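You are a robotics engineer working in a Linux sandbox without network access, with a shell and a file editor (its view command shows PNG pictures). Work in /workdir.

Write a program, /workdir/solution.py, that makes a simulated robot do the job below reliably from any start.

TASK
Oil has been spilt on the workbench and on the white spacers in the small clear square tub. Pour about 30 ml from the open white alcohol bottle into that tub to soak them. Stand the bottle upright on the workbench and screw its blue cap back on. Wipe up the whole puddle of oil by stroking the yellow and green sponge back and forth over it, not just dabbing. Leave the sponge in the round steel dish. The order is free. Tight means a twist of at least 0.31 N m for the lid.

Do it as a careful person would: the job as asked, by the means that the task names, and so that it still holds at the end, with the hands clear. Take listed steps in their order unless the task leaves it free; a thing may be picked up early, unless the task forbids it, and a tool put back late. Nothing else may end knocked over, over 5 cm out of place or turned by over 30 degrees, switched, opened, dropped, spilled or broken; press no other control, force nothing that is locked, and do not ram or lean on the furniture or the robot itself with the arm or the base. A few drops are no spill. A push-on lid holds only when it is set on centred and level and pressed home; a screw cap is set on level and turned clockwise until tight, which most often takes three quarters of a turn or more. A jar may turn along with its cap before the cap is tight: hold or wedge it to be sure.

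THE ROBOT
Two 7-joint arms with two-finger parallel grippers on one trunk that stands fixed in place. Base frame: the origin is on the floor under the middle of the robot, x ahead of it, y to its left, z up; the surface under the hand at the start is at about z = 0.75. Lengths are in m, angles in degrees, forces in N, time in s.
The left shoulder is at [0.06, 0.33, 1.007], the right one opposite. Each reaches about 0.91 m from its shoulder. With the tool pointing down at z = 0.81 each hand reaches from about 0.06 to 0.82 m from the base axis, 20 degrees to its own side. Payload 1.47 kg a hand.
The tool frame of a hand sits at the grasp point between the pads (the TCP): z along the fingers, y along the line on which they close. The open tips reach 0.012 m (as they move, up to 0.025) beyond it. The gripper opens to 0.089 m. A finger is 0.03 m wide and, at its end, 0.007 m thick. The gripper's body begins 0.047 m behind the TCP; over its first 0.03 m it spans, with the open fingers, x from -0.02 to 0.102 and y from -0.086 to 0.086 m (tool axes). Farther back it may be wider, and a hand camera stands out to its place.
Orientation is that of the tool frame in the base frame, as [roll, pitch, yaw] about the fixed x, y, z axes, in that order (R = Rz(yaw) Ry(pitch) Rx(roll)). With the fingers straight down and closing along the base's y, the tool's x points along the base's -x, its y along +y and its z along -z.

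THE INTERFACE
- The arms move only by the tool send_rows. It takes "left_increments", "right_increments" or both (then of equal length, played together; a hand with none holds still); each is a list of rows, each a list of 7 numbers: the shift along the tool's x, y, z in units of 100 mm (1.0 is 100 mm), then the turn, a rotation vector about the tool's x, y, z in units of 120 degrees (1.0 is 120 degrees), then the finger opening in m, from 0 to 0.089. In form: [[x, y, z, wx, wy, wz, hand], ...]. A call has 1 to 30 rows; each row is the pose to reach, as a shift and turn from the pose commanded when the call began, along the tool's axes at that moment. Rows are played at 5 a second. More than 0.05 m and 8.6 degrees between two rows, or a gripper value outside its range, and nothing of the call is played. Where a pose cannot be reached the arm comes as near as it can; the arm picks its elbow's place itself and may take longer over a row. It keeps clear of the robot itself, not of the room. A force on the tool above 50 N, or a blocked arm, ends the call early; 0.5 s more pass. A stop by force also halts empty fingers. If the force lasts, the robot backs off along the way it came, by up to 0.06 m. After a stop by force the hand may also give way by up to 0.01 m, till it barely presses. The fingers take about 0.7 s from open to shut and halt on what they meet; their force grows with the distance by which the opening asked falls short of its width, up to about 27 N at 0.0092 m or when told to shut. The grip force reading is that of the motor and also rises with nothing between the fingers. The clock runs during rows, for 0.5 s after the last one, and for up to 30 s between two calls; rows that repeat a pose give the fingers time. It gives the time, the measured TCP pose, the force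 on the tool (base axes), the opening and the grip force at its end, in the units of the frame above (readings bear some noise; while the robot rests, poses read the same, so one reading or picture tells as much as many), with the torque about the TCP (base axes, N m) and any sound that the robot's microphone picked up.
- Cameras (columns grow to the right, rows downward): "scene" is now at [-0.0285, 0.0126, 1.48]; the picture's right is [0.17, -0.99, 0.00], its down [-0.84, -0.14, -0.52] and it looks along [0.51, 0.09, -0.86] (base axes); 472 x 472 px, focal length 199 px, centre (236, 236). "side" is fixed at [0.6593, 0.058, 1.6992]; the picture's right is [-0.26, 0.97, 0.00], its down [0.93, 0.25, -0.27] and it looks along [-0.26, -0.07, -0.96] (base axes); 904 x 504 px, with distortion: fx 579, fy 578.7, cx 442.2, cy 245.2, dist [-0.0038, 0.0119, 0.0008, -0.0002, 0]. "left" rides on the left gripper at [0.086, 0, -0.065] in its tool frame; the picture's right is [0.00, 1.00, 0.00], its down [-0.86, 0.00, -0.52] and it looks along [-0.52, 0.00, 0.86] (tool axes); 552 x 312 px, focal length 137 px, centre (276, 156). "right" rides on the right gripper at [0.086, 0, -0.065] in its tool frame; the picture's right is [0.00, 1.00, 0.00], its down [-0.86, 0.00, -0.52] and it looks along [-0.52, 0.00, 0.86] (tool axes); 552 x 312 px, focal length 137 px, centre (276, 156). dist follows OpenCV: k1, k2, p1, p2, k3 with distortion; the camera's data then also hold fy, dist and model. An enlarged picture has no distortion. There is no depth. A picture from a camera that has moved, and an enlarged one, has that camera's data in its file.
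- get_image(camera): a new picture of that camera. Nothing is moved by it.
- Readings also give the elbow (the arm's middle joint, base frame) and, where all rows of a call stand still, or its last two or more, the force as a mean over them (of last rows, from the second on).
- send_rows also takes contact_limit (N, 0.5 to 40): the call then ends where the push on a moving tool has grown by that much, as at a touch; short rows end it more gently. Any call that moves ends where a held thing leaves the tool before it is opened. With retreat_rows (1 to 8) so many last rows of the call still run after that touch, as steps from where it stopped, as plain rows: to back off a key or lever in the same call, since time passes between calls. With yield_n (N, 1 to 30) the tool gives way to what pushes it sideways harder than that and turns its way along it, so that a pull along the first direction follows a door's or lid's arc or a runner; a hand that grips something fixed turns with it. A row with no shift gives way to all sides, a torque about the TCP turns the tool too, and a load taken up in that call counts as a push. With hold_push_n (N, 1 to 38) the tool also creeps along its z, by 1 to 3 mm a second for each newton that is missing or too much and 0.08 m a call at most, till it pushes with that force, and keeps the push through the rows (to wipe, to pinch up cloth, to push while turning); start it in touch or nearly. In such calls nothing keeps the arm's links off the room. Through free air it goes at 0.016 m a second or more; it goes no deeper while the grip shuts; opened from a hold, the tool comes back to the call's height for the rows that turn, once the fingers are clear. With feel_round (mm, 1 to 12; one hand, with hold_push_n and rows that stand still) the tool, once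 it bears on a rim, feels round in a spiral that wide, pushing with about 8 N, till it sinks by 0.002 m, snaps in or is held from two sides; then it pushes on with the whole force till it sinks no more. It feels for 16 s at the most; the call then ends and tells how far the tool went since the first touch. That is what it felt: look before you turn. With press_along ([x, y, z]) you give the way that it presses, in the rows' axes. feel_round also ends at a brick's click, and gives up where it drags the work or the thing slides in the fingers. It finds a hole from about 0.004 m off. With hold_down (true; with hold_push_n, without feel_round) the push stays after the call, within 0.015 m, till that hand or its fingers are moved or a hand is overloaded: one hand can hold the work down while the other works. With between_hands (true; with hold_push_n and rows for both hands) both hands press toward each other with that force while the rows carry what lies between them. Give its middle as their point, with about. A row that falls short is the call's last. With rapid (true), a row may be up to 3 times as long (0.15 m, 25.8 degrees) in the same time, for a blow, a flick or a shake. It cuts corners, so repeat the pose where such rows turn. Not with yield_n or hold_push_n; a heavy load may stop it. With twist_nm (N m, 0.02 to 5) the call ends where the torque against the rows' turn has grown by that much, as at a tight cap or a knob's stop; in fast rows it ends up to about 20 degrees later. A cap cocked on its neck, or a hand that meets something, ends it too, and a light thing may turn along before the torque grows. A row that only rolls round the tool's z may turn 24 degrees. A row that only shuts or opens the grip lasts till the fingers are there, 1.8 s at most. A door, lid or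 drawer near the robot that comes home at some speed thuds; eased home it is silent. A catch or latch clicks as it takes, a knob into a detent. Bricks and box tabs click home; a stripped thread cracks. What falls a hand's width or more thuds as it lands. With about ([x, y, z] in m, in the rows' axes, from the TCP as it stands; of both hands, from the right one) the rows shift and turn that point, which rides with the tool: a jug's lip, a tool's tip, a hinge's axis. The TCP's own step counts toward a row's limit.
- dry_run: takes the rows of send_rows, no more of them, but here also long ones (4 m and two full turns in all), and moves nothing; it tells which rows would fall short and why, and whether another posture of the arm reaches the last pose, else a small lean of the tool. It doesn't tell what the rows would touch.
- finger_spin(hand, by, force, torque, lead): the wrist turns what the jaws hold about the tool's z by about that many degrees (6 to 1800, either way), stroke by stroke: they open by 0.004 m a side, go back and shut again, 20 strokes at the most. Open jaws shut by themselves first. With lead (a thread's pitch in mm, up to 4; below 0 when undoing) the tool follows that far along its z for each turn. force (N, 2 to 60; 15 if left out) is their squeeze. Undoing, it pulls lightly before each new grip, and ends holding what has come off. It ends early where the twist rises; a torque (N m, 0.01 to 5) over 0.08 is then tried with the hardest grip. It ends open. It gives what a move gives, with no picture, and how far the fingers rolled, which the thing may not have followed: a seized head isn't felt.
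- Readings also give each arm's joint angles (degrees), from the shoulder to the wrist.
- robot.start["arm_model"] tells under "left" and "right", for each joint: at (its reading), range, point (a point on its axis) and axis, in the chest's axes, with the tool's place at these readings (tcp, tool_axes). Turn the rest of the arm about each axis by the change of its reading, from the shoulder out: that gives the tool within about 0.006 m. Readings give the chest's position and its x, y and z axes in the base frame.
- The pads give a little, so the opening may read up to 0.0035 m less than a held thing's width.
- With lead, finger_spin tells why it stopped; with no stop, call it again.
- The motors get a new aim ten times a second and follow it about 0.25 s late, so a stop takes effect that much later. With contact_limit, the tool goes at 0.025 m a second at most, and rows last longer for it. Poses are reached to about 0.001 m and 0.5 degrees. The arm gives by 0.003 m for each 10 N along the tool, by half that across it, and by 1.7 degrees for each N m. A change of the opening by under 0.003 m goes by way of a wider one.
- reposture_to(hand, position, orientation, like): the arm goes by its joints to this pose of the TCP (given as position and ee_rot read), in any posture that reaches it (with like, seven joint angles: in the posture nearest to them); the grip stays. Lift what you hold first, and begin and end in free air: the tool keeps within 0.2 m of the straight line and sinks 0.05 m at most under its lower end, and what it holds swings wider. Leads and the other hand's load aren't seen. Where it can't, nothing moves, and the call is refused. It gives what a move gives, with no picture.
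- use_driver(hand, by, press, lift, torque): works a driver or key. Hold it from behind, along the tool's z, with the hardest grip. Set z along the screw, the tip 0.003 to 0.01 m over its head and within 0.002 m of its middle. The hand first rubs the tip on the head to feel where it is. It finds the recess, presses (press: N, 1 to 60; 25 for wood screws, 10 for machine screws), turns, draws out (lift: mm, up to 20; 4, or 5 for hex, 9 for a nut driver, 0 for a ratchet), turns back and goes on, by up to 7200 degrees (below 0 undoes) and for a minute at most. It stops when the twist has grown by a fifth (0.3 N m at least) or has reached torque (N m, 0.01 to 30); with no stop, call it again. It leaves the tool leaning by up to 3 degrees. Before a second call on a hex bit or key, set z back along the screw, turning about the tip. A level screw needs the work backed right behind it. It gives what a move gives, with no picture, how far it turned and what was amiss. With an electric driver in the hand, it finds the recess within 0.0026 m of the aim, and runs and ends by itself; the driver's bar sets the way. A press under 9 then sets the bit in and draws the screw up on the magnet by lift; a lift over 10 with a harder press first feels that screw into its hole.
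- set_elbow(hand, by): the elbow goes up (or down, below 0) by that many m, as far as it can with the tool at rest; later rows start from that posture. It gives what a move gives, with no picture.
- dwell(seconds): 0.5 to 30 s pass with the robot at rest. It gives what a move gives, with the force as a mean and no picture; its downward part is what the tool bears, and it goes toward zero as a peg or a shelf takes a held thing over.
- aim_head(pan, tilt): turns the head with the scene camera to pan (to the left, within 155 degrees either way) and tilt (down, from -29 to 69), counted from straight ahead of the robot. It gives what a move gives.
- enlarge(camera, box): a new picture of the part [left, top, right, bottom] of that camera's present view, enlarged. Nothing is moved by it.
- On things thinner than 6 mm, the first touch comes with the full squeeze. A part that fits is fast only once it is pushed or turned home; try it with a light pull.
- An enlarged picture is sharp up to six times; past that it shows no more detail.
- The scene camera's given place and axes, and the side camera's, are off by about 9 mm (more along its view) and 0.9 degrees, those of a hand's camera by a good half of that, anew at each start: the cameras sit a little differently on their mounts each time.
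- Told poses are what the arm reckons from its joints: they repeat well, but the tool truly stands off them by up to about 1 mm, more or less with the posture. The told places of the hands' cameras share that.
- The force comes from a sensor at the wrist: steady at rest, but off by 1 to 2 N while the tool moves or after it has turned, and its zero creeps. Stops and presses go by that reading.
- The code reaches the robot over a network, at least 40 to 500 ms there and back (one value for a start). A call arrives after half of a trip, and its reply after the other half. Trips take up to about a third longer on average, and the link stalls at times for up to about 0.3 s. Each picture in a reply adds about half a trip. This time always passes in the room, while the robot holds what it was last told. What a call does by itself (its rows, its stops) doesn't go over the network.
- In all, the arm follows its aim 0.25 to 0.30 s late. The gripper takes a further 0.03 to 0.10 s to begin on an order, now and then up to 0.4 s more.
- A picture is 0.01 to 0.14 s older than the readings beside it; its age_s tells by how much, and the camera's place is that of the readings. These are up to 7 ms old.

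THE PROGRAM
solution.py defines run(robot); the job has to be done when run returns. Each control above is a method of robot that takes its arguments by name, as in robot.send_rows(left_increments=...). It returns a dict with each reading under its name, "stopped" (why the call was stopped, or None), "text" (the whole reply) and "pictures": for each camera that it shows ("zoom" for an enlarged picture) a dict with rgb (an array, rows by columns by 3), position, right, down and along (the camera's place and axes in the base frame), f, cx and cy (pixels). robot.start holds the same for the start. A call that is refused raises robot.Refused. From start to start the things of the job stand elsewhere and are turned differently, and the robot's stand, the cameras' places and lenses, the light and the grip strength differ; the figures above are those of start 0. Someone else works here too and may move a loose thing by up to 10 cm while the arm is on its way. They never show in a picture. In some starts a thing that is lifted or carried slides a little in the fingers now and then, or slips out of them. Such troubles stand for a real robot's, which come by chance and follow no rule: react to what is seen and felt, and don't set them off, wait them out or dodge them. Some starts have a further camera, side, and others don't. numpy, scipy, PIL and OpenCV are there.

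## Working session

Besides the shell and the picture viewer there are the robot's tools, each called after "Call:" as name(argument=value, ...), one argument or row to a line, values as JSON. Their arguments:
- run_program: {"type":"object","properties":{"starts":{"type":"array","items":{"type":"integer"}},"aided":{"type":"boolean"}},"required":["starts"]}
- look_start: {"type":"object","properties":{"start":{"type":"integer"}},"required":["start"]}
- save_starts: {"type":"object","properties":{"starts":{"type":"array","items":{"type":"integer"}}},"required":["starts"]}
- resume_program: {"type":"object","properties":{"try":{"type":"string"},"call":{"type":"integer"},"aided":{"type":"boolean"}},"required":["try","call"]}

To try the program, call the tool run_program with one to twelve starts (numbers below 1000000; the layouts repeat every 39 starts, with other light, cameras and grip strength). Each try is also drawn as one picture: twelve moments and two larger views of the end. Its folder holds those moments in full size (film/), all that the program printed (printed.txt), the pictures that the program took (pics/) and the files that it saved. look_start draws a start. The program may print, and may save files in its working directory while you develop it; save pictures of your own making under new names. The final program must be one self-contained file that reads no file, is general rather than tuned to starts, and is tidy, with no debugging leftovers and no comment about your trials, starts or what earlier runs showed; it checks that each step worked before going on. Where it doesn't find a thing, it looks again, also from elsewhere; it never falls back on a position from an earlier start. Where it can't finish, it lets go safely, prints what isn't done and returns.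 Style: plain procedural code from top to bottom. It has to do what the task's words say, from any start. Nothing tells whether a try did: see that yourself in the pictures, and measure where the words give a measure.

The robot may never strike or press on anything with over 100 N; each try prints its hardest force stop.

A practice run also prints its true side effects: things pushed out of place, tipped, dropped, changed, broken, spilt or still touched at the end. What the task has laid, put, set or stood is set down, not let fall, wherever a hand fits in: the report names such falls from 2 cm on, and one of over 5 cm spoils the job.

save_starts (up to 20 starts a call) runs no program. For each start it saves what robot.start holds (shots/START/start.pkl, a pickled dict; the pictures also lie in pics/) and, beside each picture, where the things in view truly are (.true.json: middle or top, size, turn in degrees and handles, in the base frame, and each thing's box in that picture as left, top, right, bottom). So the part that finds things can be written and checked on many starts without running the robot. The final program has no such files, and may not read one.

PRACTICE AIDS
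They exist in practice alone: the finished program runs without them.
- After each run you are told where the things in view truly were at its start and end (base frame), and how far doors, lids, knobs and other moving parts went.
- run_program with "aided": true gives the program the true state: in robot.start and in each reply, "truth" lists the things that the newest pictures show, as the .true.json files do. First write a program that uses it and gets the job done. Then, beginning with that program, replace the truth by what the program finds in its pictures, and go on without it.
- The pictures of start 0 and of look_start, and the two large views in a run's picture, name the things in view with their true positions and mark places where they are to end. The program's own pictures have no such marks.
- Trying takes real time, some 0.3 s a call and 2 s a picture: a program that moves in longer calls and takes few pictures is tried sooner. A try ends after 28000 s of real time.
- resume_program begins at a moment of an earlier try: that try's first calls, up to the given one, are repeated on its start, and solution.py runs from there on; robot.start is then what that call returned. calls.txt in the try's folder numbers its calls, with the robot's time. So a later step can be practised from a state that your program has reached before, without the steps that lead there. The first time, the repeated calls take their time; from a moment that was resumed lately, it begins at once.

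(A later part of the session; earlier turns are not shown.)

Call:
run_program(
  starts=[7996,8232,8467,8702,8979,9216,9492,9770,10044,10326,10600,10880],
)

```text
start 7996: the program ran to its end; ended at 486 s after 233 calls; force stops 0; side effects: none; picture: runs/047_start7996/film.png
truly, at the start (base frame, m): alcohol bottle middle [0.599, 0.257, 0.824], turned -91.0 degrees; small tub middle [0.51, 0.184, 0.771], turned 166.0 degrees; workbench top [0.77, -0.2, 0.75], turned -90.0 degrees; sponge middle [0.493, -0.405, 0.766]; steel parts dish middle [0.507, -0.266, 0.765], turned -83.0 degrees; nylon spacer middle [0.501, 0.198, 0.76], turned 166.0 degrees; nylon spacer middle [0.51, 0.182, 0.76], turned 166.0 degrees; lid middle [0.46, -0.01, 0.758], turned -90.0 degrees; checker button middle [0.682, 0.222, 0.768], slid to -0.0 (shut 0.0, open 0.002); pack checker middle [0.716, 0.222, 0.769], turned -90.0 degrees; bench scale tare button middle [0.674, 0.03, 0.769], slid to -0.0 (shut 0.0, open 0.002); charger switch middle [0.742, 0.313, 0.772], slid to 0.0 (shut 0.0, open 0.01)
truly, at the end (base frame, m): alcohol bottle middle [0.546, 0.335, 0.824], turned -86.0 degrees; small tub middle [0.51, 0.184, 0.771], turned 166.0 degrees; workbench top [0.77, -0.2, 0.75], turned -90.0 degrees; sponge middle [0.508, -0.265, 0.779]; steel parts dish middle [0.507, -0.266, 0.765], turned -83.0 degrees; lid middle [0.546, 0.335, 0.894], turned 48.0 degrees; nylon spacer middle [0.501, 0.198, 0.76], turned 166.0 degrees; nylon spacer middle [0.51, 0.182, 0.76], turned 166.0 degrees; checker button middle [0.682, 0.222, 0.768], slid to -0.0 (shut 0.0, open 0.002); pack checker middle [0.716, 0.222, 0.769], turned -90.0 degrees; charger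 switch middle [0.742, 0.313, 0.772], slid to 0.0 (shut 0.0, open 0.01); green motor driver board middle [0.75, -0.355, 0.775], turned -90.0 degrees; bench scale tare button middle [0.674, 0.03, 0.769], slid to -0.0 (shut 0.0, open 0.002); board holder middle [0.75, -0.355, 0.763], turned -90.0 degrees; sprung jaw of the board holder middle [0.75, -0.393, 0.769], slid to 0.0038 (shut 0.0, open 0.014); pack charger middle [0.761, 0.35, 0.769], turned -90.0 degrees
truly, parts that move: checker button slides from 0 (shut) to 2 (open) mm: -0 at the start, -0 to -0 on the way, -0 at the end; bench scale tare button slides from 0 (shut) to 2 (open) mm: -0 at the start, -0 to -0 on the way, -0 at the end; charger switch slides from 0 (shut) to 10 (open) mm: 0 at the start, 0 to 0 on the way, 0 at the end; sprung jaw of the board holder slides from 0 (shut) to 14 (open) mm: 3.8 at the start, 3.8 to 3.8 on the way, 3.8 at the end; top drawer unit drawer slides from 0 (shut) to 455 (open) mm: 0 at the start, 0 to 0 on the way, 0 at the end; rotary tool switch slides from 0 (shut) to 10 (open) mm: 0 at the start, 0 to 0 on the way, 0 at the end; sanding drum turns from 0 (shut) to 360 (open) degrees: -0 at the start, -0 to -0 on the way, -0 at the end

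start 8232: the program ran to its end; ended at 398 s after 164 calls; force stops 0; side effects: none; picture: runs/047_start8232/film.png
truly, at the start (base frame, m): alcohol bottle middle [0.53, 0.15, 0.824], turned -90.0 degrees; small tub middle [0.53, 0.27, 0.771], turned -90.0 degrees; workbench top [0.77, -0.1, 0.75], turned -90.0 degrees; sponge middle [0.51, -0.15, 0.766]; steel parts dish middle [0.64, -0.12, 0.765], turned -90.0 degrees; nylon spacer middle [0.518, 0.282, 0.76], turned -90.0 degrees; nylon spacer middle [0.518, 0.258, 0.76], turned -90.0 degrees; nylon spacer middle [0.532, 0.27, 0.76], turned -90.0 degrees; lid middle [0.46, 0.09, 0.758], turned -90.0 degrees
truly, at the end (base frame, m): alcohol bottle middle [0.593, 0.166, 0.824], turned -86.0 degrees; small tub middle [0.53, 0.27, 0.771], turned -90.0 degrees; workbench top [0.77, -0.1, 0.75], turned -90.0 degrees; sponge middle [0.642, -0.117, 0.78]; steel parts dish middle [0.64, -0.119, 0.765], turned -90.0 degrees; lid middle [0.593, 0.166, 0.894], turned 27.0 degrees; nylon spacer middle [0.518, 0.258, 0.76], turned -90.0 degrees; nylon spacer middle [0.532, 0.27, 0.76], turned -90.0 degrees; nylon spacer middle [0.518, 0.282, 0.76], turned -90.0 degrees; checker button middle [0.682, 0.322, 0.768], slid to -0.0 (shut 0.0, open 0.002); bench scale tare button middle [0.674, 0.13, 0.769], slid to -0.0 (shut 0.0, open 0.002); wire offcut middle [0.685, -0.26, 0.751], turned -69.0 degrees; green motor driver board middle [0.75, -0.255, 0.775], turned -90.0 degrees; pack checker middle [0.716, 0.322, 0.769], turned -90.0 degrees; wire offcut middle [0.714, -0.176, 0.751], turned -33.0 degrees; sprung jaw of the board holder middle [0.75, -0.293, 0.769], slid to 0.0038 (shut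 0.0, open 0.014)
truly, parts that move: sprung jaw of the board holder slides from 0 (shut) to 14 (open) mm: 3.8 at the start, 3.8 to 3.8 on the way, 3.8 at the end; rotary tool switch slides from 0 (shut) to 10 (open) mm: 0 at the start, 0 to 0 on the way, 0 at the end; bench scale tare button slides from 0 (shut) to 2 (open) mm: -0 at the start, -0 to -0 on the way, -0 at the end; checker button slides from 0 (shut) to 2 (open) mm: -0 at the start, -0 to -0 on the way, -0 at the end; top drawer unit drawer slides from 0 (shut) to 455 (open) mm: 0 at the start, 0 to 0 on the way, 0 at the end; charger switch slides from 0 (shut) to 10 (open) mm: 0 at the start, 0 to 0 on the way, 0 at the end

start 8467: the program ran to its end; ended at 377 s after 162 calls; force stops 0; side effects: none; picture: runs/047_start8467/film.png
truly, at the start (base frame, m): alcohol bottle middle [0.393, 0.303, 0.824], turned -71.0 degrees; small tub middle [0.435, 0.432, 0.771], turned 151.0 degrees; workbench top [0.72, -0.15, 0.75], turned -90.0 degrees; sponge middle [0.431, -0.4, 0.766]; steel parts dish middle [0.576, -0.152, 0.765], turned 25.0 degrees; nylon spacer middle [0.451, 0.437, 0.76], turned 151.0 degrees; nylon spacer middle [0.434, 0.43, 0.76], turned 151.0 degrees; nylon spacer middle [0.43, 0.448, 0.76], turned 151.0 degrees; pack charger plug middle [0.76, 0.558, 0.87], turned 0.0 degrees; lid middle [0.41, 0.04, 0.758], turned -90.0 degrees; charger switch middle [0.692, 0.363, 0.772], slid to 0.0 (shut 0.0, open 0.01); checker button middle [0.632, 0.272, 0.768], slid to -0.0 (shut 0.0, open 0.002); pack charger middle [0.711, 0.4, 0.769], turned -90.0 degrees; pack charger cord middle [0.747, 0.522, 0.776]; pack checker middle [0.666, 0.272, 0.769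], turned -90.0 degrees
truly, at the end (base frame, m): alcohol bottle middle [0.532, 0.213, 0.824], turned -103.0 degrees; small tub middle [0.435, 0.432, 0.771], turned 151.0 degrees; workbench top [0.72, -0.15, 0.75], turned -90.0 degrees; sponge middle [0.578, -0.15, 0.778]; steel parts dish middle [0.576, -0.151, 0.765], turned 26.0 degrees; lid middle [0.532, 0.213, 0.894], turned 36.0 degrees; checker button middle [0.632, 0.272, 0.768], slid to -0.0 (shut 0.0, open 0.002); pack checker middle [0.666, 0.272, 0.769], turned -90.0 degrees; green motor driver board middle [0.7, -0.305, 0.775], turned -90.0 degrees; bench scale tare button middle [0.624, 0.08, 0.769], slid to -0.0 (shut 0.0, open 0.002); charger switch middle [0.692, 0.363, 0.772], slid to 0.0 (shut 0.0, open 0.01); sprung jaw of the board holder middle [0.7, -0.343, 0.769], slid to 0.0038 (shut 0.0, open 0.014); board holder middle [0.7, -0.305, 0.763], turned -90.0 degrees; bench scale middle [0.71, 0.135, 0.759], turned -90.0 degrees; nylon spacer middle [0.451, 0.437, 0.76], turned 151.0 degrees; nylon spacer middle [0.434, 0.43, 0.76], turned 151.0 degrees
truly, parts that move: charger switch slides from 0 (shut) to 10 (open) mm: 0 at the start, 0 to 0 on the way, 0 at the end; checker button slides from 0 (shut) to 2 (open) mm: -0 at the start, -0 to -0 on the way, -0 at the end; sprung jaw of the board holder slides from 0 (shut) to 14 (open) mm: 3.8 at the start, 3.8 to 3.8 on the way, 3.8 at the end; rotary tool switch slides from 0 (shut) to 10 (open) mm: 0 at the start, 0 to 0 on the way, 0 at the end; bench scale tare button slides from 0 (shut) to 2 (open) mm: -0 at the start, -0 to -0 on the way, -0 at the end; top drawer unit drawer slides from 0 (shut) to 455 (open) mm: 0 at the start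, 0 to 0 on the way, 0 at the end; sanding drum turns from 0 (shut) to 360 (open) degrees: -0 at the start, -0 to -0 on the way, -0 at the end; heat dial turns from 0 (shut) to 180 (open) degrees: 0 at the start, 0 to 0 on the way, 0 at the end

start 8702: the program ran to its end; ended at 390 s after 162 calls; force stops 0; side effects: none; picture: runs/047_start8702/film.png
truly, at the start (base frame, m): alcohol bottle middle [0.471, 0.227, 0.824], turned 109.0 degrees; small tub middle [0.426, 0.398, 0.771], turned -16.0 degrees; workbench top [0.77, -0.1, 0.75], turned -90.0 degrees; sponge middle [0.448, -0.169, 0.766]; steel parts dish middle [0.587, -0.288, 0.765], turned -149.0 degrees; lid middle [0.46, 0.09, 0.758], turned -90.0 degrees
truly, at the end (base frame, m): alcohol bottle middle [0.533, 0.21, 0.824], turned 105.0 degrees; small tub middle [0.426, 0.398, 0.771], turned -16.0 degrees; workbench top [0.77, -0.1, 0.75], turned -90.0 degrees; sponge middle [0.589, -0.287, 0.779]; steel parts dish middle [0.587, -0.288, 0.765], turned -149.0 degrees; lid middle [0.533, 0.21, 0.894], turned 32.0 degrees; checker button middle [0.682, 0.322, 0.768], slid to -0.0 (shut 0.0, open 0.002); bench scale tare button middle [0.674, 0.13, 0.769], slid to -0.0 (shut 0.0, open 0.002); wire offcut middle [0.685, -0.26, 0.751], turned -69.0 degrees; green motor driver board middle [0.75, -0.255, 0.775], turned -90.0 degrees; pack checker middle [0.716, 0.322, 0.769], turned -90.0 degrees; wire offcut middle [0.714, -0.176, 0.751], turned -33.0 degrees; sprung jaw of the board holder middle [0.75, -0.293, 0.769], slid to 0.0038 (shut 0.0, open 0.014); board holder middle [0.75, -0.255, 0.763], turned -90.0 degrees; bench scale middle [0.76, 0.185, 0.759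], turned -90.0 degrees; rotary tool switch middle [0.716, -0.443, 0.79], slid to 0.0 (shut 0.0, open 0.01)
truly, parts that move: sprung jaw of the board holder slides from 0 (shut) to 14 (open) mm: 3.8 at the start, 3.8 to 3.8 on the way, 3.8 at the end; rotary tool switch slides from 0 (shut) to 10 (open) mm: 0 at the start, 0 to 0 on the way, 0 at the end; checker button slides from 0 (shut) to 2 (open) mm: -0 at the start, -0 to -0 on the way, -0 at the end; bench scale tare button slides from 0 (shut) to 2 (open) mm: -0 at the start, -0 to -0 on the way, -0 at the end; charger switch slides from 0 (shut) to 10 (open) mm: 0 at the start, 0 to 0 on the way, 0 at the end; top drawer unit drawer slides from 0 (shut) to 455 (open) mm: 0 at the start, 0 to 0 on the way, 0 at the end; sanding drum turns from 0 (shut) to 360 (open) degrees: -0 at the start, -0 to -0 on the way, -0 at the end

start 8979: the program ran to its end; ended at 414 s after 163 calls; force stops 0; side effects: none; picture: runs/047_start8979/film.png
truly, at the start (base frame, m): alcohol bottle middle [0.673, 0.073, 0.824], turned -166.0 degrees; small tub middle [0.521, 0.322, 0.771], turned 49.0 degrees; workbench top [0.82, -0.05, 0.75], turned -90.0 degrees; sponge middle [0.483, -0.196, 0.766]; steel parts dish middle [0.628, -0.138, 0.765], turned -55.0 degrees; nylon spacer middle [0.522, 0.305, 0.76], turned 49.0 degrees; nylon spacer middle [0.52, 0.323, 0.76], turned 49.0 degrees; lid middle [0.51, 0.14, 0.758], turned -90.0 degrees; nylon spacer middle [0.538, 0.323, 0.76], turned 49.0 degrees
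truly, at the end (base frame, m): alcohol bottle middle [0.627, 0.225, 0.824], turned -153.0 degrees; small tub middle [0.521, 0.322, 0.771], turned 49.0 degrees; workbench top [0.82, -0.05, 0.75], turned -90.0 degrees; sponge middle [0.631, -0.137, 0.778]; steel parts dish middle [0.629, -0.139, 0.765], turned -55.0 degrees; lid middle [0.627, 0.225, 0.894], turned 28.0 degrees; nylon spacer middle [0.522, 0.305, 0.76], turned 49.0 degrees; nylon spacer middle [0.519, 0.323, 0.76], turned 49.0 degrees; nylon spacer middle [0.539, 0.324, 0.76], turned 49.0 degrees; bench scale tare button middle [0.724, 0.18, 0.769], slid to -0.0 (shut 0.0, open 0.002); wire offcut middle [0.735, -0.21, 0.751], turned -69.0 degrees; checker button middle [0.732, 0.372, 0.768], slid to -0.0 (shut 0.0, open 0.002); rotary tool switch middle [0.766, -0.393, 0.79], slid to 0.0 (shut 0.0, open 0.01); green motor driver board middle [0.8, -0.205, 0.775], turned -90.0 degrees; sprung jaw of the board holder middle [0.8, -0.243, 0.769], slid to 0.0038 (shut 0.0, open 0.014); wire offcut middle [0.764, -0.126, 0.751], turned -33.0 degrees
truly, parts that move: rotary tool switch slides from 0 (shut) to 10 (open) mm: 0 at the start, 0 to 0 on the way, 0 at the end; sprung jaw of the board holder slides from 0 (shut) to 14 (open) mm: 3.8 at the start, 3.8 to 3.8 on the way, 3.8 at the end; bench scale tare button slides from 0 (shut) to 2 (open) mm: -0 at the start, -0 to -0 on the way, -0 at the end; checker button slides from 0 (shut) to 2 (open) mm: -0 at the start, -0 to -0 on the way, -0 at the end; heat dial turns from 0 (shut) to 180 (open) degrees: 0 at the start, 0 to 0 on the way, 0 at the end; charger switch slides from 0 (shut) to 10 (open) mm: 0 at the start, 0 to 0 on the way, 0 at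 the end; top drawer unit drawer slides from 0 (shut) to 455 (open) mm: 0 at the start, 0 to 0 on the way, 0 at the end

start 9216: the program ran to its end; ended at 403 s after 164 calls; force stops 0; side effects: none; picture: runs/047_start9216/film.png
truly, at the start (base frame, m): alcohol bottle middle [0.494, 0.073, 0.824], turned 130.0 degrees; small tub middle [0.612, 0.339, 0.771], turned 177.0 degrees; workbench top [0.82, -0.2, 0.75], turned -90.0 degrees; sponge middle [0.5, -0.417, 0.766]; steel parts dish middle [0.637, -0.373, 0.765], turned 94.0 degrees; lid middle [0.51, -0.01, 0.758], turned -90.0 degrees; checker button middle [0.732, 0.222, 0.768], slid to -0.0 (shut 0.0, open 0.002); bench scale tare button middle [0.724, 0.03, 0.769], slid to -0.0 (shut 0.0, open 0.002)
truly, at the end (base frame, m): alcohol bottle middle [0.53, 0.213, 0.824], turned 145.0 degrees; small tub middle [0.612, 0.339, 0.771], turned 177.0 degrees; workbench top [0.82, -0.2, 0.75], turned -90.0 degrees; sponge middle [0.639, -0.372, 0.78]; steel parts dish middle [0.637, -0.373, 0.765], turned 94.0 degrees; lid middle [0.53, 0.213, 0.894], turned 33.0 degrees; checker button middle [0.732, 0.222, 0.768], slid to -0.0 (shut 0.0, open 0.002); pack checker middle [0.766, 0.222, 0.769], turned -90.0 degrees; wire offcut middle [0.764, -0.276, 0.751], turned -33.0 degrees; wire offcut middle [0.735, -0.36, 0.751], turned -69.0 degrees; charger switch middle [0.792, 0.313, 0.772], slid to 0.0 (shut 0.0, open 0.01); bench scale tare button middle [0.724, 0.03, 0.769], slid to -0.0 (shut 0.0, open 0.002); green motor driver board middle [0.8, -0.355, 0.775], turned -90.0 degrees
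truly, parts that move: checker button slides from 0 (shut) to 2 (open) mm: -0 at the start, -0 to -0 on the way, -0 at the end; bench scale tare button slides from 0 (shut) to 2 (open) mm: -0 at the start, -0 to -0 on the way, -0 at the end; sprung jaw of the board holder slides from 0 (shut) to 14 (open) mm: 3.8 at the start, 3.8 to 3.8 on the way, 3.8 at the end; rotary tool switch slides from 0 (shut) to 10 (open) mm: 0 at the start, 0 to 0 on the way, 0 at the end; charger switch slides from 0 (shut) to 10 (open) mm: 0 at the start, 0 to 0 on the way, 0 at the end; top drawer unit drawer slides from 0 (shut) to 455 (open) mm: 0 at the start, 0 to 0 on the way, 0 at the end; sanding drum turns from 0 (shut) to 360 (open) degrees: -0 at the start, -0 to -0 on the way, -0 at the end

start 9492: the program ran to its end; ended at 408 s after 181 calls; force stops 0; side effects: none; picture: runs/047_start9492/film.png
truly, at the start (base frame, m): alcohol bottle middle [0.526, 0.019, 0.824], turned 37.0 degrees; small tub middle [0.398, 0.176, 0.771], turned -173.0 degrees; workbench top [0.72, -0.2, 0.75], turned -90.0 degrees; sponge middle [0.467, -0.211, 0.766]; steel parts dish middle [0.564, -0.376, 0.765], turned 171.0 degrees; lid middle [0.41, -0.01, 0.758], turned -90.0 degrees; nylon spacer middle [0.398, 0.174, 0.76], turned -173.0 degrees; nylon spacer middle [0.385, 0.186, 0.76], turned -173.0 degrees; nylon spacer middle [0.409, 0.189, 0.76], turned -173.0 degrees; wire offcut middle [0.664, -0.276, 0.751], turned -33.0 degrees; bench scale tare button middle [0.624, 0.03, 0.769], slid to -0.0 (shut 0.0, open 0.002); wire offcut middle [0.635, -0.36, 0.751], turned -69.0 degrees; iron cord middle [0.717, -0.11, 0.757]; green motor driver board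 middle [0.7, -0.355, 0.775], turned -90.0 degrees
truly, at the end (base frame, m): alcohol bottle middle [0.555, 0.201, 0.824], turned 49.0 degrees; small tub middle [0.398, 0.176, 0.771], turned -173.0 degrees; workbench top [0.72, -0.2, 0.75], turned -90.0 degrees; sponge middle [0.565, -0.377, 0.779]; steel parts dish middle [0.564, -0.377, 0.765], turned 171.0 degrees; lid middle [0.555, 0.201, 0.894], turned 41.0 degrees; checker button middle [0.632, 0.222, 0.768], slid to -0.0 (shut 0.0, open 0.002); nylon spacer middle [0.409, 0.189, 0.76], turned -173.0 degrees; pack checker middle [0.666, 0.222, 0.769], turned -90.0 degrees; nylon spacer middle [0.398, 0.174, 0.76], turned -173.0 degrees; charger switch middle [0.692, 0.313, 0.772], slid to 0.0 (shut 0.0, open 0.01); nylon spacer middle [0.385, 0.186, 0.76], turned -173.0 degrees; wire offcut middle [0.664, -0.276, 0.751], turned -33.0 degrees; wire offcut middle [0.635, -0.36, 0.751], turned -69.0 degrees; green motor driver board middle [0.7, -0.355, 0.775], turned -90.0 degrees; board holder middle [0.7, -0.355, 0.763], turned -90.0 degrees
truly, parts that move: bench scale tare button slides from 0 (shut) to 2 (open) mm: -0 at the start, -0 to -0 on the way, -0 at the end; sprung jaw of the board holder slides from 0 (shut) to 14 (open) mm: 3.8 at the start, 3.8 to 3.8 on the way, 3.8 at the end; checker button slides from 0 (shut) to 2 (open) mm: -0 at the start, -0 to -0 on the way, -0 at the end; charger switch slides from 0 (shut) to 10 (open) mm: 0 at the start, 0 to 0 on the way, 0 at the end; top drawer unit drawer slides from 0 (shut) to 455 (open) mm: 0 at the start, 0 to 0 on the way, 0 at the end; rotary tool switch slides from 0 (shut) to 10 (open) mm: 0 at the start, 0 to 0 on the way, 0 at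 the end; brass insert slides from 0 (shut) to 6 (open) mm: 0 at the start, 0 to 0 on the way, 0 at the end

start 9770: the program ran to its end; ended at 403 s after 166 calls; force stops 0; side effects: none; picture: runs/047_start9770/film.png
truly, at the start (base frame, m): alcohol bottle middle [0.535, 0.367, 0.824], turned -126.0 degrees; small tub middle [0.556, 0.468, 0.771], turned 20.0 degrees; workbench top [0.77, -0.1, 0.75], turned -90.0 degrees; sponge middle [0.479, -0.33, 0.766]; steel parts dish middle [0.501, -0.191, 0.765], turned -30.0 degrees; lid middle [0.46, 0.09, 0.758], turned -90.0 degrees; bench scale tare button middle [0.674, 0.13, 0.769], slid to -0.0 (shut 0.0, open 0.002)
truly, at the end (base frame, m): alcohol bottle middle [0.534, 0.212, 0.824], turned -149.0 degrees; small tub middle [0.556, 0.468, 0.771], turned 20.0 degrees; workbench top [0.77, -0.1, 0.75], turned -90.0 degrees; sponge middle [0.504, -0.189, 0.778]; steel parts dish middle [0.501, -0.19, 0.765], turned -30.0 degrees; lid middle [0.534, 0.212, 0.894], turned 27.0 degrees; checker button middle [0.682, 0.322, 0.768], slid to -0.0 (shut 0.0, open 0.002); bench scale tare button middle [0.674, 0.13, 0.769], slid to -0.0 (shut 0.0, open 0.002); green motor driver board middle [0.75, -0.255, 0.775], turned -90.0 degrees; pack checker middle [0.716, 0.322, 0.769], turned -90.0 degrees; sprung jaw of the board holder middle [0.75, -0.293, 0.769], slid to 0.0038 (shut 0.0, open 0.014); board holder middle [0.75, -0.255, 0.763], turned -90.0 degrees; bench scale middle [0.76, 0.185, 0.759], turned -90.0 degrees; rotary tool switch middle [0.716, -0.443, 0.79], slid to 0.0 (shut 0.0, open 0.01); rotary tool middle [0.715, -0.473, 0.767], turned -90.0 degrees
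truly, parts that move: bench scale tare button slides from 0 (shut) to 2 (open) mm: -0 at the start, -0 to -0 on the way, -0 at the end; sprung jaw of the board holder slides from 0 (shut) to 14 (open) mm: 3.8 at the start, 3.8 to 3.8 on the way, 3.8 at the end; checker button slides from 0 (shut) to 2 (open) mm: -0 at the start, -0 to -0 on the way, -0 at the end; charger switch slides from 0 (shut) to 10 (open) mm: 0 at the start, 0 to 0 on the way, 0 at the end; rotary tool switch slides from 0 (shut) to 10 (open) mm: 0 at the start, 0 to 0 on the way, 0 at the end; top drawer unit drawer slides from 0 (shut) to 455 (open) mm: 0 at the start, 0 to 0 on the way, 0 at the end; sanding drum turns from 0 (shut) to 360 (open) degrees: -0 at the start, -0 to -0 on the way, -0 at the end

start 10044: the program ran to its end; ended at 408 s after 175 calls; force stops 0; side effects: none; picture: runs/047_start10044/film.png
truly, at the start (base frame, m): alcohol bottle middle [0.48, 0.1, 0.824], turned -90.0 degrees; small tub middle [0.48, 0.22, 0.771], turned -90.0 degrees; workbench top [0.72, -0.15, 0.75], turned -90.0 degrees; sponge middle [0.46, -0.2, 0.766]; steel parts dish middle [0.59, -0.17, 0.765], turned -90.0 degrees; lid middle [0.41, 0.04, 0.758], turned -90.0 degrees; nylon spacer middle [0.468, 0.232, 0.76], turned -90.0 degrees; nylon spacer middle [0.468, 0.208, 0.76], turned -90.0 degrees; nylon spacer middle [0.482, 0.22, 0.76], turned -90.0 degrees; bench scale tare button middle [0.624, 0.08, 0.769], slid to -0.0 (shut 0.0, open 0.002); pack checker middle [0.666, 0.272, 0.769], turned -90.0 degrees; wire offcut middle [0.664, -0.226, 0.751], turned -33.0 degrees
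truly, at the end (base frame, m): alcohol bottle middle [0.504, 0.37, 0.824], turned -49.0 degrees; small tub middle [0.48, 0.22, 0.771], turned -90.0 degrees; workbench top [0.72, -0.15, 0.75], turned -90.0 degrees; sponge middle [0.591, -0.169, 0.779]; steel parts dish middle [0.59, -0.17, 0.765], turned -90.0 degrees; lid middle [0.504, 0.37, 0.894], turned 51.0 degrees; nylon spacer middle [0.482, 0.219, 0.76], turned -90.0 degrees; nylon spacer middle [0.468, 0.232, 0.76], turned -90.0 degrees; nylon spacer middle [0.468, 0.208, 0.76], turned -90.0 degrees; checker button middle [0.632, 0.272, 0.768], slid to -0.0 (shut 0.0, open 0.002); pack checker middle [0.666, 0.272, 0.769], turned -90.0 degrees; wire offcut middle [0.635, -0.31, 0.751], turned -69.0 degrees; wire offcut middle [0.664, -0.226, 0.751], turned -33.0 degrees; green motor driver board middle [0.7, -0.305, 0.775], turned -90.0 degrees; bench scale tare button middle [0.624, 0.08, 0.769], slid to -0.0 (shut 0.0, open 0.002); sprung jaw of the board holder middle [0.7, -0.343, 0.769], slid to 0.0038 (shut 0.0, open 0.014)
truly, parts that move: bench scale tare button slides from 0 (shut) to 2 (open) mm: -0 at the start, -0 to -0 on the way, -0 at the end; sprung jaw of the board holder slides from 0 (shut) to 14 (open) mm: 3.8 at the start, 3.8 to 3.8 on the way, 3.8 at the end; rotary tool switch slides from 0 (shut) to 10 (open) mm: 0 at the start, 0 to 0 on the way, 0 at the end; checker button slides from 0 (shut) to 2 (open) mm: -0 at the start, -0 to -0 on the way, -0 at the end; charger switch slides from 0 (shut) to 10 (open) mm: 0 at the start, 0 to 0 on the way, 0 at the end; top drawer unit drawer slides from 0 (shut) to 455 (open) mm: 0 at the start, 0 to 0 on the way, 0 at the end

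start 10326: the program ran to its end; ended at 375 s after 164 calls; force stops 0; side effects: none; picture: runs/047_start10326/film.png
truly, at the start (base frame, m): alcohol bottle middle [0.48, 0.15, 0.824], turned -90.0 degrees; small tub middle [0.48, 0.27, 0.771], turned -90.0 degrees; workbench top [0.72, -0.1, 0.75], turned -90.0 degrees; sponge middle [0.46, -0.15, 0.766]; steel parts dish middle [0.59, -0.12, 0.765], turned -90.0 degrees; nylon spacer middle [0.468, 0.282, 0.76], turned -90.0 degrees; nylon spacer middle [0.468, 0.258, 0.76], turned -90.0 degrees; nylon spacer middle [0.482, 0.27, 0.76], turned -90.0 degrees; checker button middle [0.632, 0.322, 0.768], slid to -0.0 (shut 0.0, open 0.002); lid middle [0.41, 0.09, 0.758], turned -90.0 degrees; bench scale tare button middle [0.624, 0.13, 0.769], slid to -0.0 (shut 0.0, open 0.002); pack checker middle [0.666, 0.322, 0.769], turned -90.0 degrees; bench scale middle [0.71, 0.185, 0.759], turned -90.0 degrees; pack charger middle [0.711, 0.45, 0.769], turned -90.0 degrees
truly, at the end (base frame, m): alcohol bottle middle [0.53, 0.166, 0.824], turned -86.0 degrees; small tub middle [0.48, 0.27, 0.771], turned -90.0 degrees; workbench top [0.72, -0.1, 0.75], turned -90.0 degrees; sponge middle [0.591, -0.118, 0.779]; steel parts dish middle [0.59, -0.119, 0.765], turned -90.0 degrees; lid middle [0.53, 0.166, 0.894], turned 29.0 degrees; nylon spacer middle [0.482, 0.27, 0.76], turned -90.0 degrees; nylon spacer middle [0.468, 0.258, 0.76], turned -90.0 degrees; nylon spacer middle [0.468, 0.282, 0.76], turned -90.0 degrees; checker button middle [0.632, 0.322, 0.768], slid to -0.0 (shut 0.0, open 0.002); bench scale tare button middle [0.624, 0.13, 0.769], slid to -0.0 (shut 0.0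, open 0.002); green motor driver board middle [0.7, -0.255, 0.775], turned -90.0 degrees; pack checker middle [0.666, 0.322, 0.769], turned -90.0 degrees; sprung jaw of the board holder middle [0.7, -0.293, 0.769], slid to 0.0038 (shut 0.0, open 0.014); board holder middle [0.7, -0.255, 0.763], turned -90.0 degrees; bench scale middle [0.71, 0.185, 0.759], turned -90.0 degrees
truly, parts that move: checker button slides from 0 (shut) to 2 (open) mm: -0 at the start, -0 to -0 on the way, -0 at the end; bench scale tare button slides from 0 (shut) to 2 (open) mm: -0 at the start, -0 to -0 on the way, -0 at the end; sprung jaw of the board holder slides from 0 (shut) to 14 (open) mm: 3.8 at the start, 3.8 to 3.8 on the way, 3.8 at the end; rotary tool switch slides from 0 (shut) to 10 (open) mm: 0 at the start, 0 to 0 on the way, 0 at the end; charger switch slides from 0 (shut) to 10 (open) mm: 0 at the start, 0 to 0 on the way, 0 at the end; top drawer unit drawer slides from 0 (shut) to 455 (open) mm: 0 at the start, 0 to 0 on the way, 0 at the end; brass wool slides from 0 (shut) to 10 (open) mm: -0 at the start, -0 to -0 on the way, -0 at the end; heat dial turns from 0 (shut) to 180 (open) degrees: 0 at the start, 0 to 0 on the way, 0 at the end

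start 10600: the program ran to its end; ended at 401 s after 166 calls; force stops 0; side effects: none; picture: runs/047_start10600/film.png
truly, at the start (base frame, m): alcohol bottle middle [0.48, 0.05, 0.824], turned -90.0 degrees; small tub middle [0.48, 0.17, 0.771], turned -90.0 degrees; workbench top [0.72, -0.2, 0.75], turned -90.0 degrees; sponge middle [0.46, -0.25, 0.766]; steel parts dish middle [0.59, -0.22, 0.765], turned -90.0 degrees; lid middle [0.41, -0.01, 0.758], turned -90.0 degrees; nylon spacer middle [0.468, 0.158, 0.76], turned -90.0 degrees; nylon spacer middle [0.468, 0.182, 0.76], turned -90.0 degrees; nylon spacer middle [0.482, 0.17, 0.76], turned -90.0 degrees; bench scale tare button middle [0.624, 0.03, 0.769], slid to -0.0 (shut 0.0, open 0.002)
truly, at the end (base frame, m): alcohol bottle middle [0.531, 0.333, 0.824], turned -56.0 degrees; small tub middle [0.48, 0.17, 0.771], turned -90.0 degrees; workbench top [0.72, -0.2, 0.75], turned -90.0 degrees; sponge middle [0.593, -0.22, 0.778]; steel parts dish middle [0.591, -0.221, 0.765], turned -89.0 degrees; lid middle [0.531, 0.333, 0.894], turned 56.0 degrees; checker button middle [0.632, 0.222, 0.768], slid to -0.0 (shut 0.0, open 0.002); nylon spacer middle [0.468, 0.182, 0.76], turned -90.0 degrees; nylon spacer middle [0.482, 0.17, 0.76], turned -90.0 degrees; nylon spacer middle [0.468, 0.158, 0.76], turned -90.0 degrees; pack checker middle [0.666, 0.222, 0.769], turned -90.0 degrees; charger switch middle [0.692, 0.313, 0.772], slid to 0.0 (shut 0.0, open 0.01); wire offcut middle [0.664, -0.276, 0.751], turned -33.0 degrees; wire offcut middle [0.635, -0.36, 0.751], turned -69.0 degrees; green motor driver board middle [0.7, -0.355, 0.775], turned -90.0 degrees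; board holder middle [0.7, -0.355, 0.763], turned -90.0 degrees
truly, parts that move: bench scale tare button slides from 0 (shut) to 2 (open) mm: -0 at the start, -0 to -0 on the way, -0 at the end; sprung jaw of the board holder slides from 0 (shut) to 14 (open) mm: 3.8 at the start, 3.8 to 3.8 on the way, 3.8 at the end; checker button slides from 0 (shut) to 2 (open) mm: -0 at the start, -0 to -0 on the way, -0 at the end; charger switch slides from 0 (shut) to 10 (open) mm: 0 at the start, 0 to 0 on the way, 0 at the end; top drawer unit drawer slides from 0 (shut) to 455 (open) mm: 0 at the start, 0 to 0 on the way, 0 at the end

start 10880: the program ran to its end; ended at 404 s after 163 calls; force stops 0; side effects: none; picture: runs/047_start10880/film.png
truly, at the start (base frame, m): alcohol bottle middle [0.591, 0.189, 0.824], turned 171.0 degrees; small tub middle [0.629, 0.506, 0.771], turned -73.0 degrees; workbench top [0.82, -0.1, 0.75], turned -90.0 degrees; sponge middle [0.541, -0.372, 0.766]; steel parts dish middle [0.558, -0.177, 0.765], turned -49.0 degrees; lid middle [0.51, 0.09, 0.758], turned -90.0 degrees
truly, at the end (base frame, m): alcohol bottle middle [0.534, 0.209, 0.824], turned 170.0 degrees; small tub middle [0.629, 0.506, 0.771], turned -73.0 degrees; workbench top [0.82, -0.1, 0.75], turned -90.0 degrees; sponge middle [0.56, -0.176, 0.778]; steel parts dish middle [0.558, -0.177, 0.765], turned -49.0 degrees; lid middle [0.534, 0.209, 0.894], turned -123.0 degrees; checker button middle [0.732, 0.322, 0.768], slid to -0.0 (shut 0.0, open 0.002); bench scale tare button middle [0.724, 0.13, 0.769], slid to -0.0 (shut 0.0, open 0.002); green motor driver board middle [0.8, -0.255, 0.775], turned -90.0 degrees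; pack checker middle [0.766, 0.322, 0.769], turned -90.0 degrees; sprung jaw of the board holder middle [0.8, -0.293, 0.769], slid to 0.0038 (shut 0.0, open 0.014); board holder middle [0.8, -0.255, 0.763], turned -90.0 degrees; rotary tool switch middle [0.766, -0.443, 0.79], slid to 0.0 (shut 0.0, open 0.01); bench scale middle [0.81, 0.185, 0.759], turned -90.0 degrees
truly, parts that move: sprung jaw of the board holder slides from 0 (shut) to 14 (open) mm: 3.8 at the start, 3.8 to 3.8 on the way, 3.8 at the end; rotary tool switch slides from 0 (shut) to 10 (open) mm: 0 at the start, 0 to 0 on the way, 0 at the end; checker button slides from 0 (shut) to 2 (open) mm: -0 at the start, -0 to -0 on the way, -0 at the end; bench scale tare button slides from 0 (shut) to 2 (open) mm: -0 at the start, -0 to -0 on the way, -0 at the end; charger switch slides from 0 (shut) to 10 (open) mm: 0 at the start, 0 to 0 on the way, 0 at the end; top drawer unit drawer slides from 0 (shut) to 455 (open) mm: 0 at the start, 0 to 0 on the way, 0 at the end; sanding drum turns from 0 (shut) to 360 (open) degrees: -0 at the start, -0 to -0 on the way, -0 at the end
```

```bash
cd /workdir && ls -d runs/047_* && wc -c runs/047_*/printed.txt; for d in runs/047_*; do cmp solution.py $d/solution.py; done; wc -l solution.py; cat chk.py; python3 chk.py runs/047_*
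```

```text
runs/047_start10044
runs/047_start10326
runs/047_start10600
runs/047_start10880
runs/047_start7996
runs/047_start8232
runs/047_start8467
runs/047_start8702
runs/047_start8979
runs/047_start9216
runs/047_start9492
runs/047_start9770
0 runs/047_start10044/printed.txt
0 runs/047_start10326/printed.txt
0 runs/047_start10600/printed.txt
0 runs/047_start10880/printed.txt
0 runs/047_start7996/printed.txt
0 runs/047_start8232/printed.txt
0 runs/047_start8467/printed.txt
0 runs/047_start8702/printed.txt
0 runs/047_start8979/printed.txt
0 runs/047_start9216/printed.txt
0 runs/047_start9492/printed.txt
0 runs/047_start9770/printed.txt
0 total
1143 solution.py
from data import *
import sys,re
def log(*a): pass
exec(src())
rows=[]
for d in sys.argv[1:]:
    fs=sorted(glob.glob(d+'/pics/*zoom.png')); T=truth(startno(d)%39)
    V=[load(f,c) for f,c in zip(fs,'left right left right scene scene scene left right'.split())]
    for k in MOUNT: MOUNT[k]=np.zeros(6); WOOD[k]=np.zeros(3)
    if os.path.exists(d+'/mount.pkl'): a,b=pickle.load(open(d+'/mount.pkl','rb')); MOUNT.update(a); WOOD.update(b)
    else: fit_mounts(V,grid((0.55,0),(0.3,0.6),0.0012)); pickle.dump((dict(MOUNT),dict(WOOD)),open(d+'/mount.pkl','wb'))
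    V=[remounted(v,MOUNT[v['camera']]) for v in V]
    cells=grid((0.55,0.06),(0.27,0.64),0.002); s=bench_map(V,cells); oil=cells[oil_patch(s,bare_wood(s))]
    P=[load(f) for f in fs[9:]]
    search('tub',V[4:])
    W=[p for p in P if p['along'][1]>0.25 and abs(p['position'][2]-0.927)<0.004 and abs(p['along'][2]+0.875)<0.01]
    g=remounted(dict(W[-1],camera='right'),MOUNT['right']); ml=gauge(g)
    k=max(i for i,p in enumerate(P) if p['position'][2]>1.3)
    sc=remounted(dict(P[k],camera='scene'),MOUNT['scene']); lf=remounted(dict(P[k+1],camera='left'),MOUNT['left'])
    c=grid(oil.mean(0),0.1,0.001)[:200,:200]
    def ortho(p): return up(u8(sample(p['rgb'],project(p,raised(c,0.0)))))
    before=max(V[4:7],key=lambda p:(ortho(p).sum(2)>0).sum())
    def sq(p): h,w=p['rgb'].shape[:2]; return cv2.resize(p['rgb'][:,(w-h)//2:(w+h)//2],(200,200),interpolation=cv2.INTER_AREA)
    def lit(a): return u8(a*min(2,95/a.mean()))
    row=np.hstack([lit(x) for x in (cv2.resize(g['rgb'],(354,200),interpolation=cv2.INTER_AREA),ortho(before),ortho(sc),ortho(lf),sq(P[k-2]),sq(P[-1]))]).copy()
    cv2.putText(row,'%d: %.1f ml'%(startno(d),ml),(2,14),0,0.5,(255,255,0)); rows.append(row); print(d,'%.1f'%ml,len(W),len(oil))
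Image.fromarray(np.vstack(rows[:6])).save('v/m.png')
if rows[6:]: Image.fromarray(np.vstack(rows[6:])).save('v/m2.png')
runs/047_start10044 28.5 15 1540
runs/047_start10326 29.2 10 1557
runs/047_start10600 33.8 11 1557
runs/047_start10880 32.0 10 1557
runs/047_start7996 31.0 20 1554
runs/047_start8232 31.3 10 1528
runs/047_start8467 32.4 11 1571
runs/047_start8702 29.6 10 1569
runs/047_start8979 31.3 10 1540
runs/047_start9216 29.6 10 1546
runs/047_start9492 32.0 15 1538
runs/047_start9770 35.2 11 1567
```

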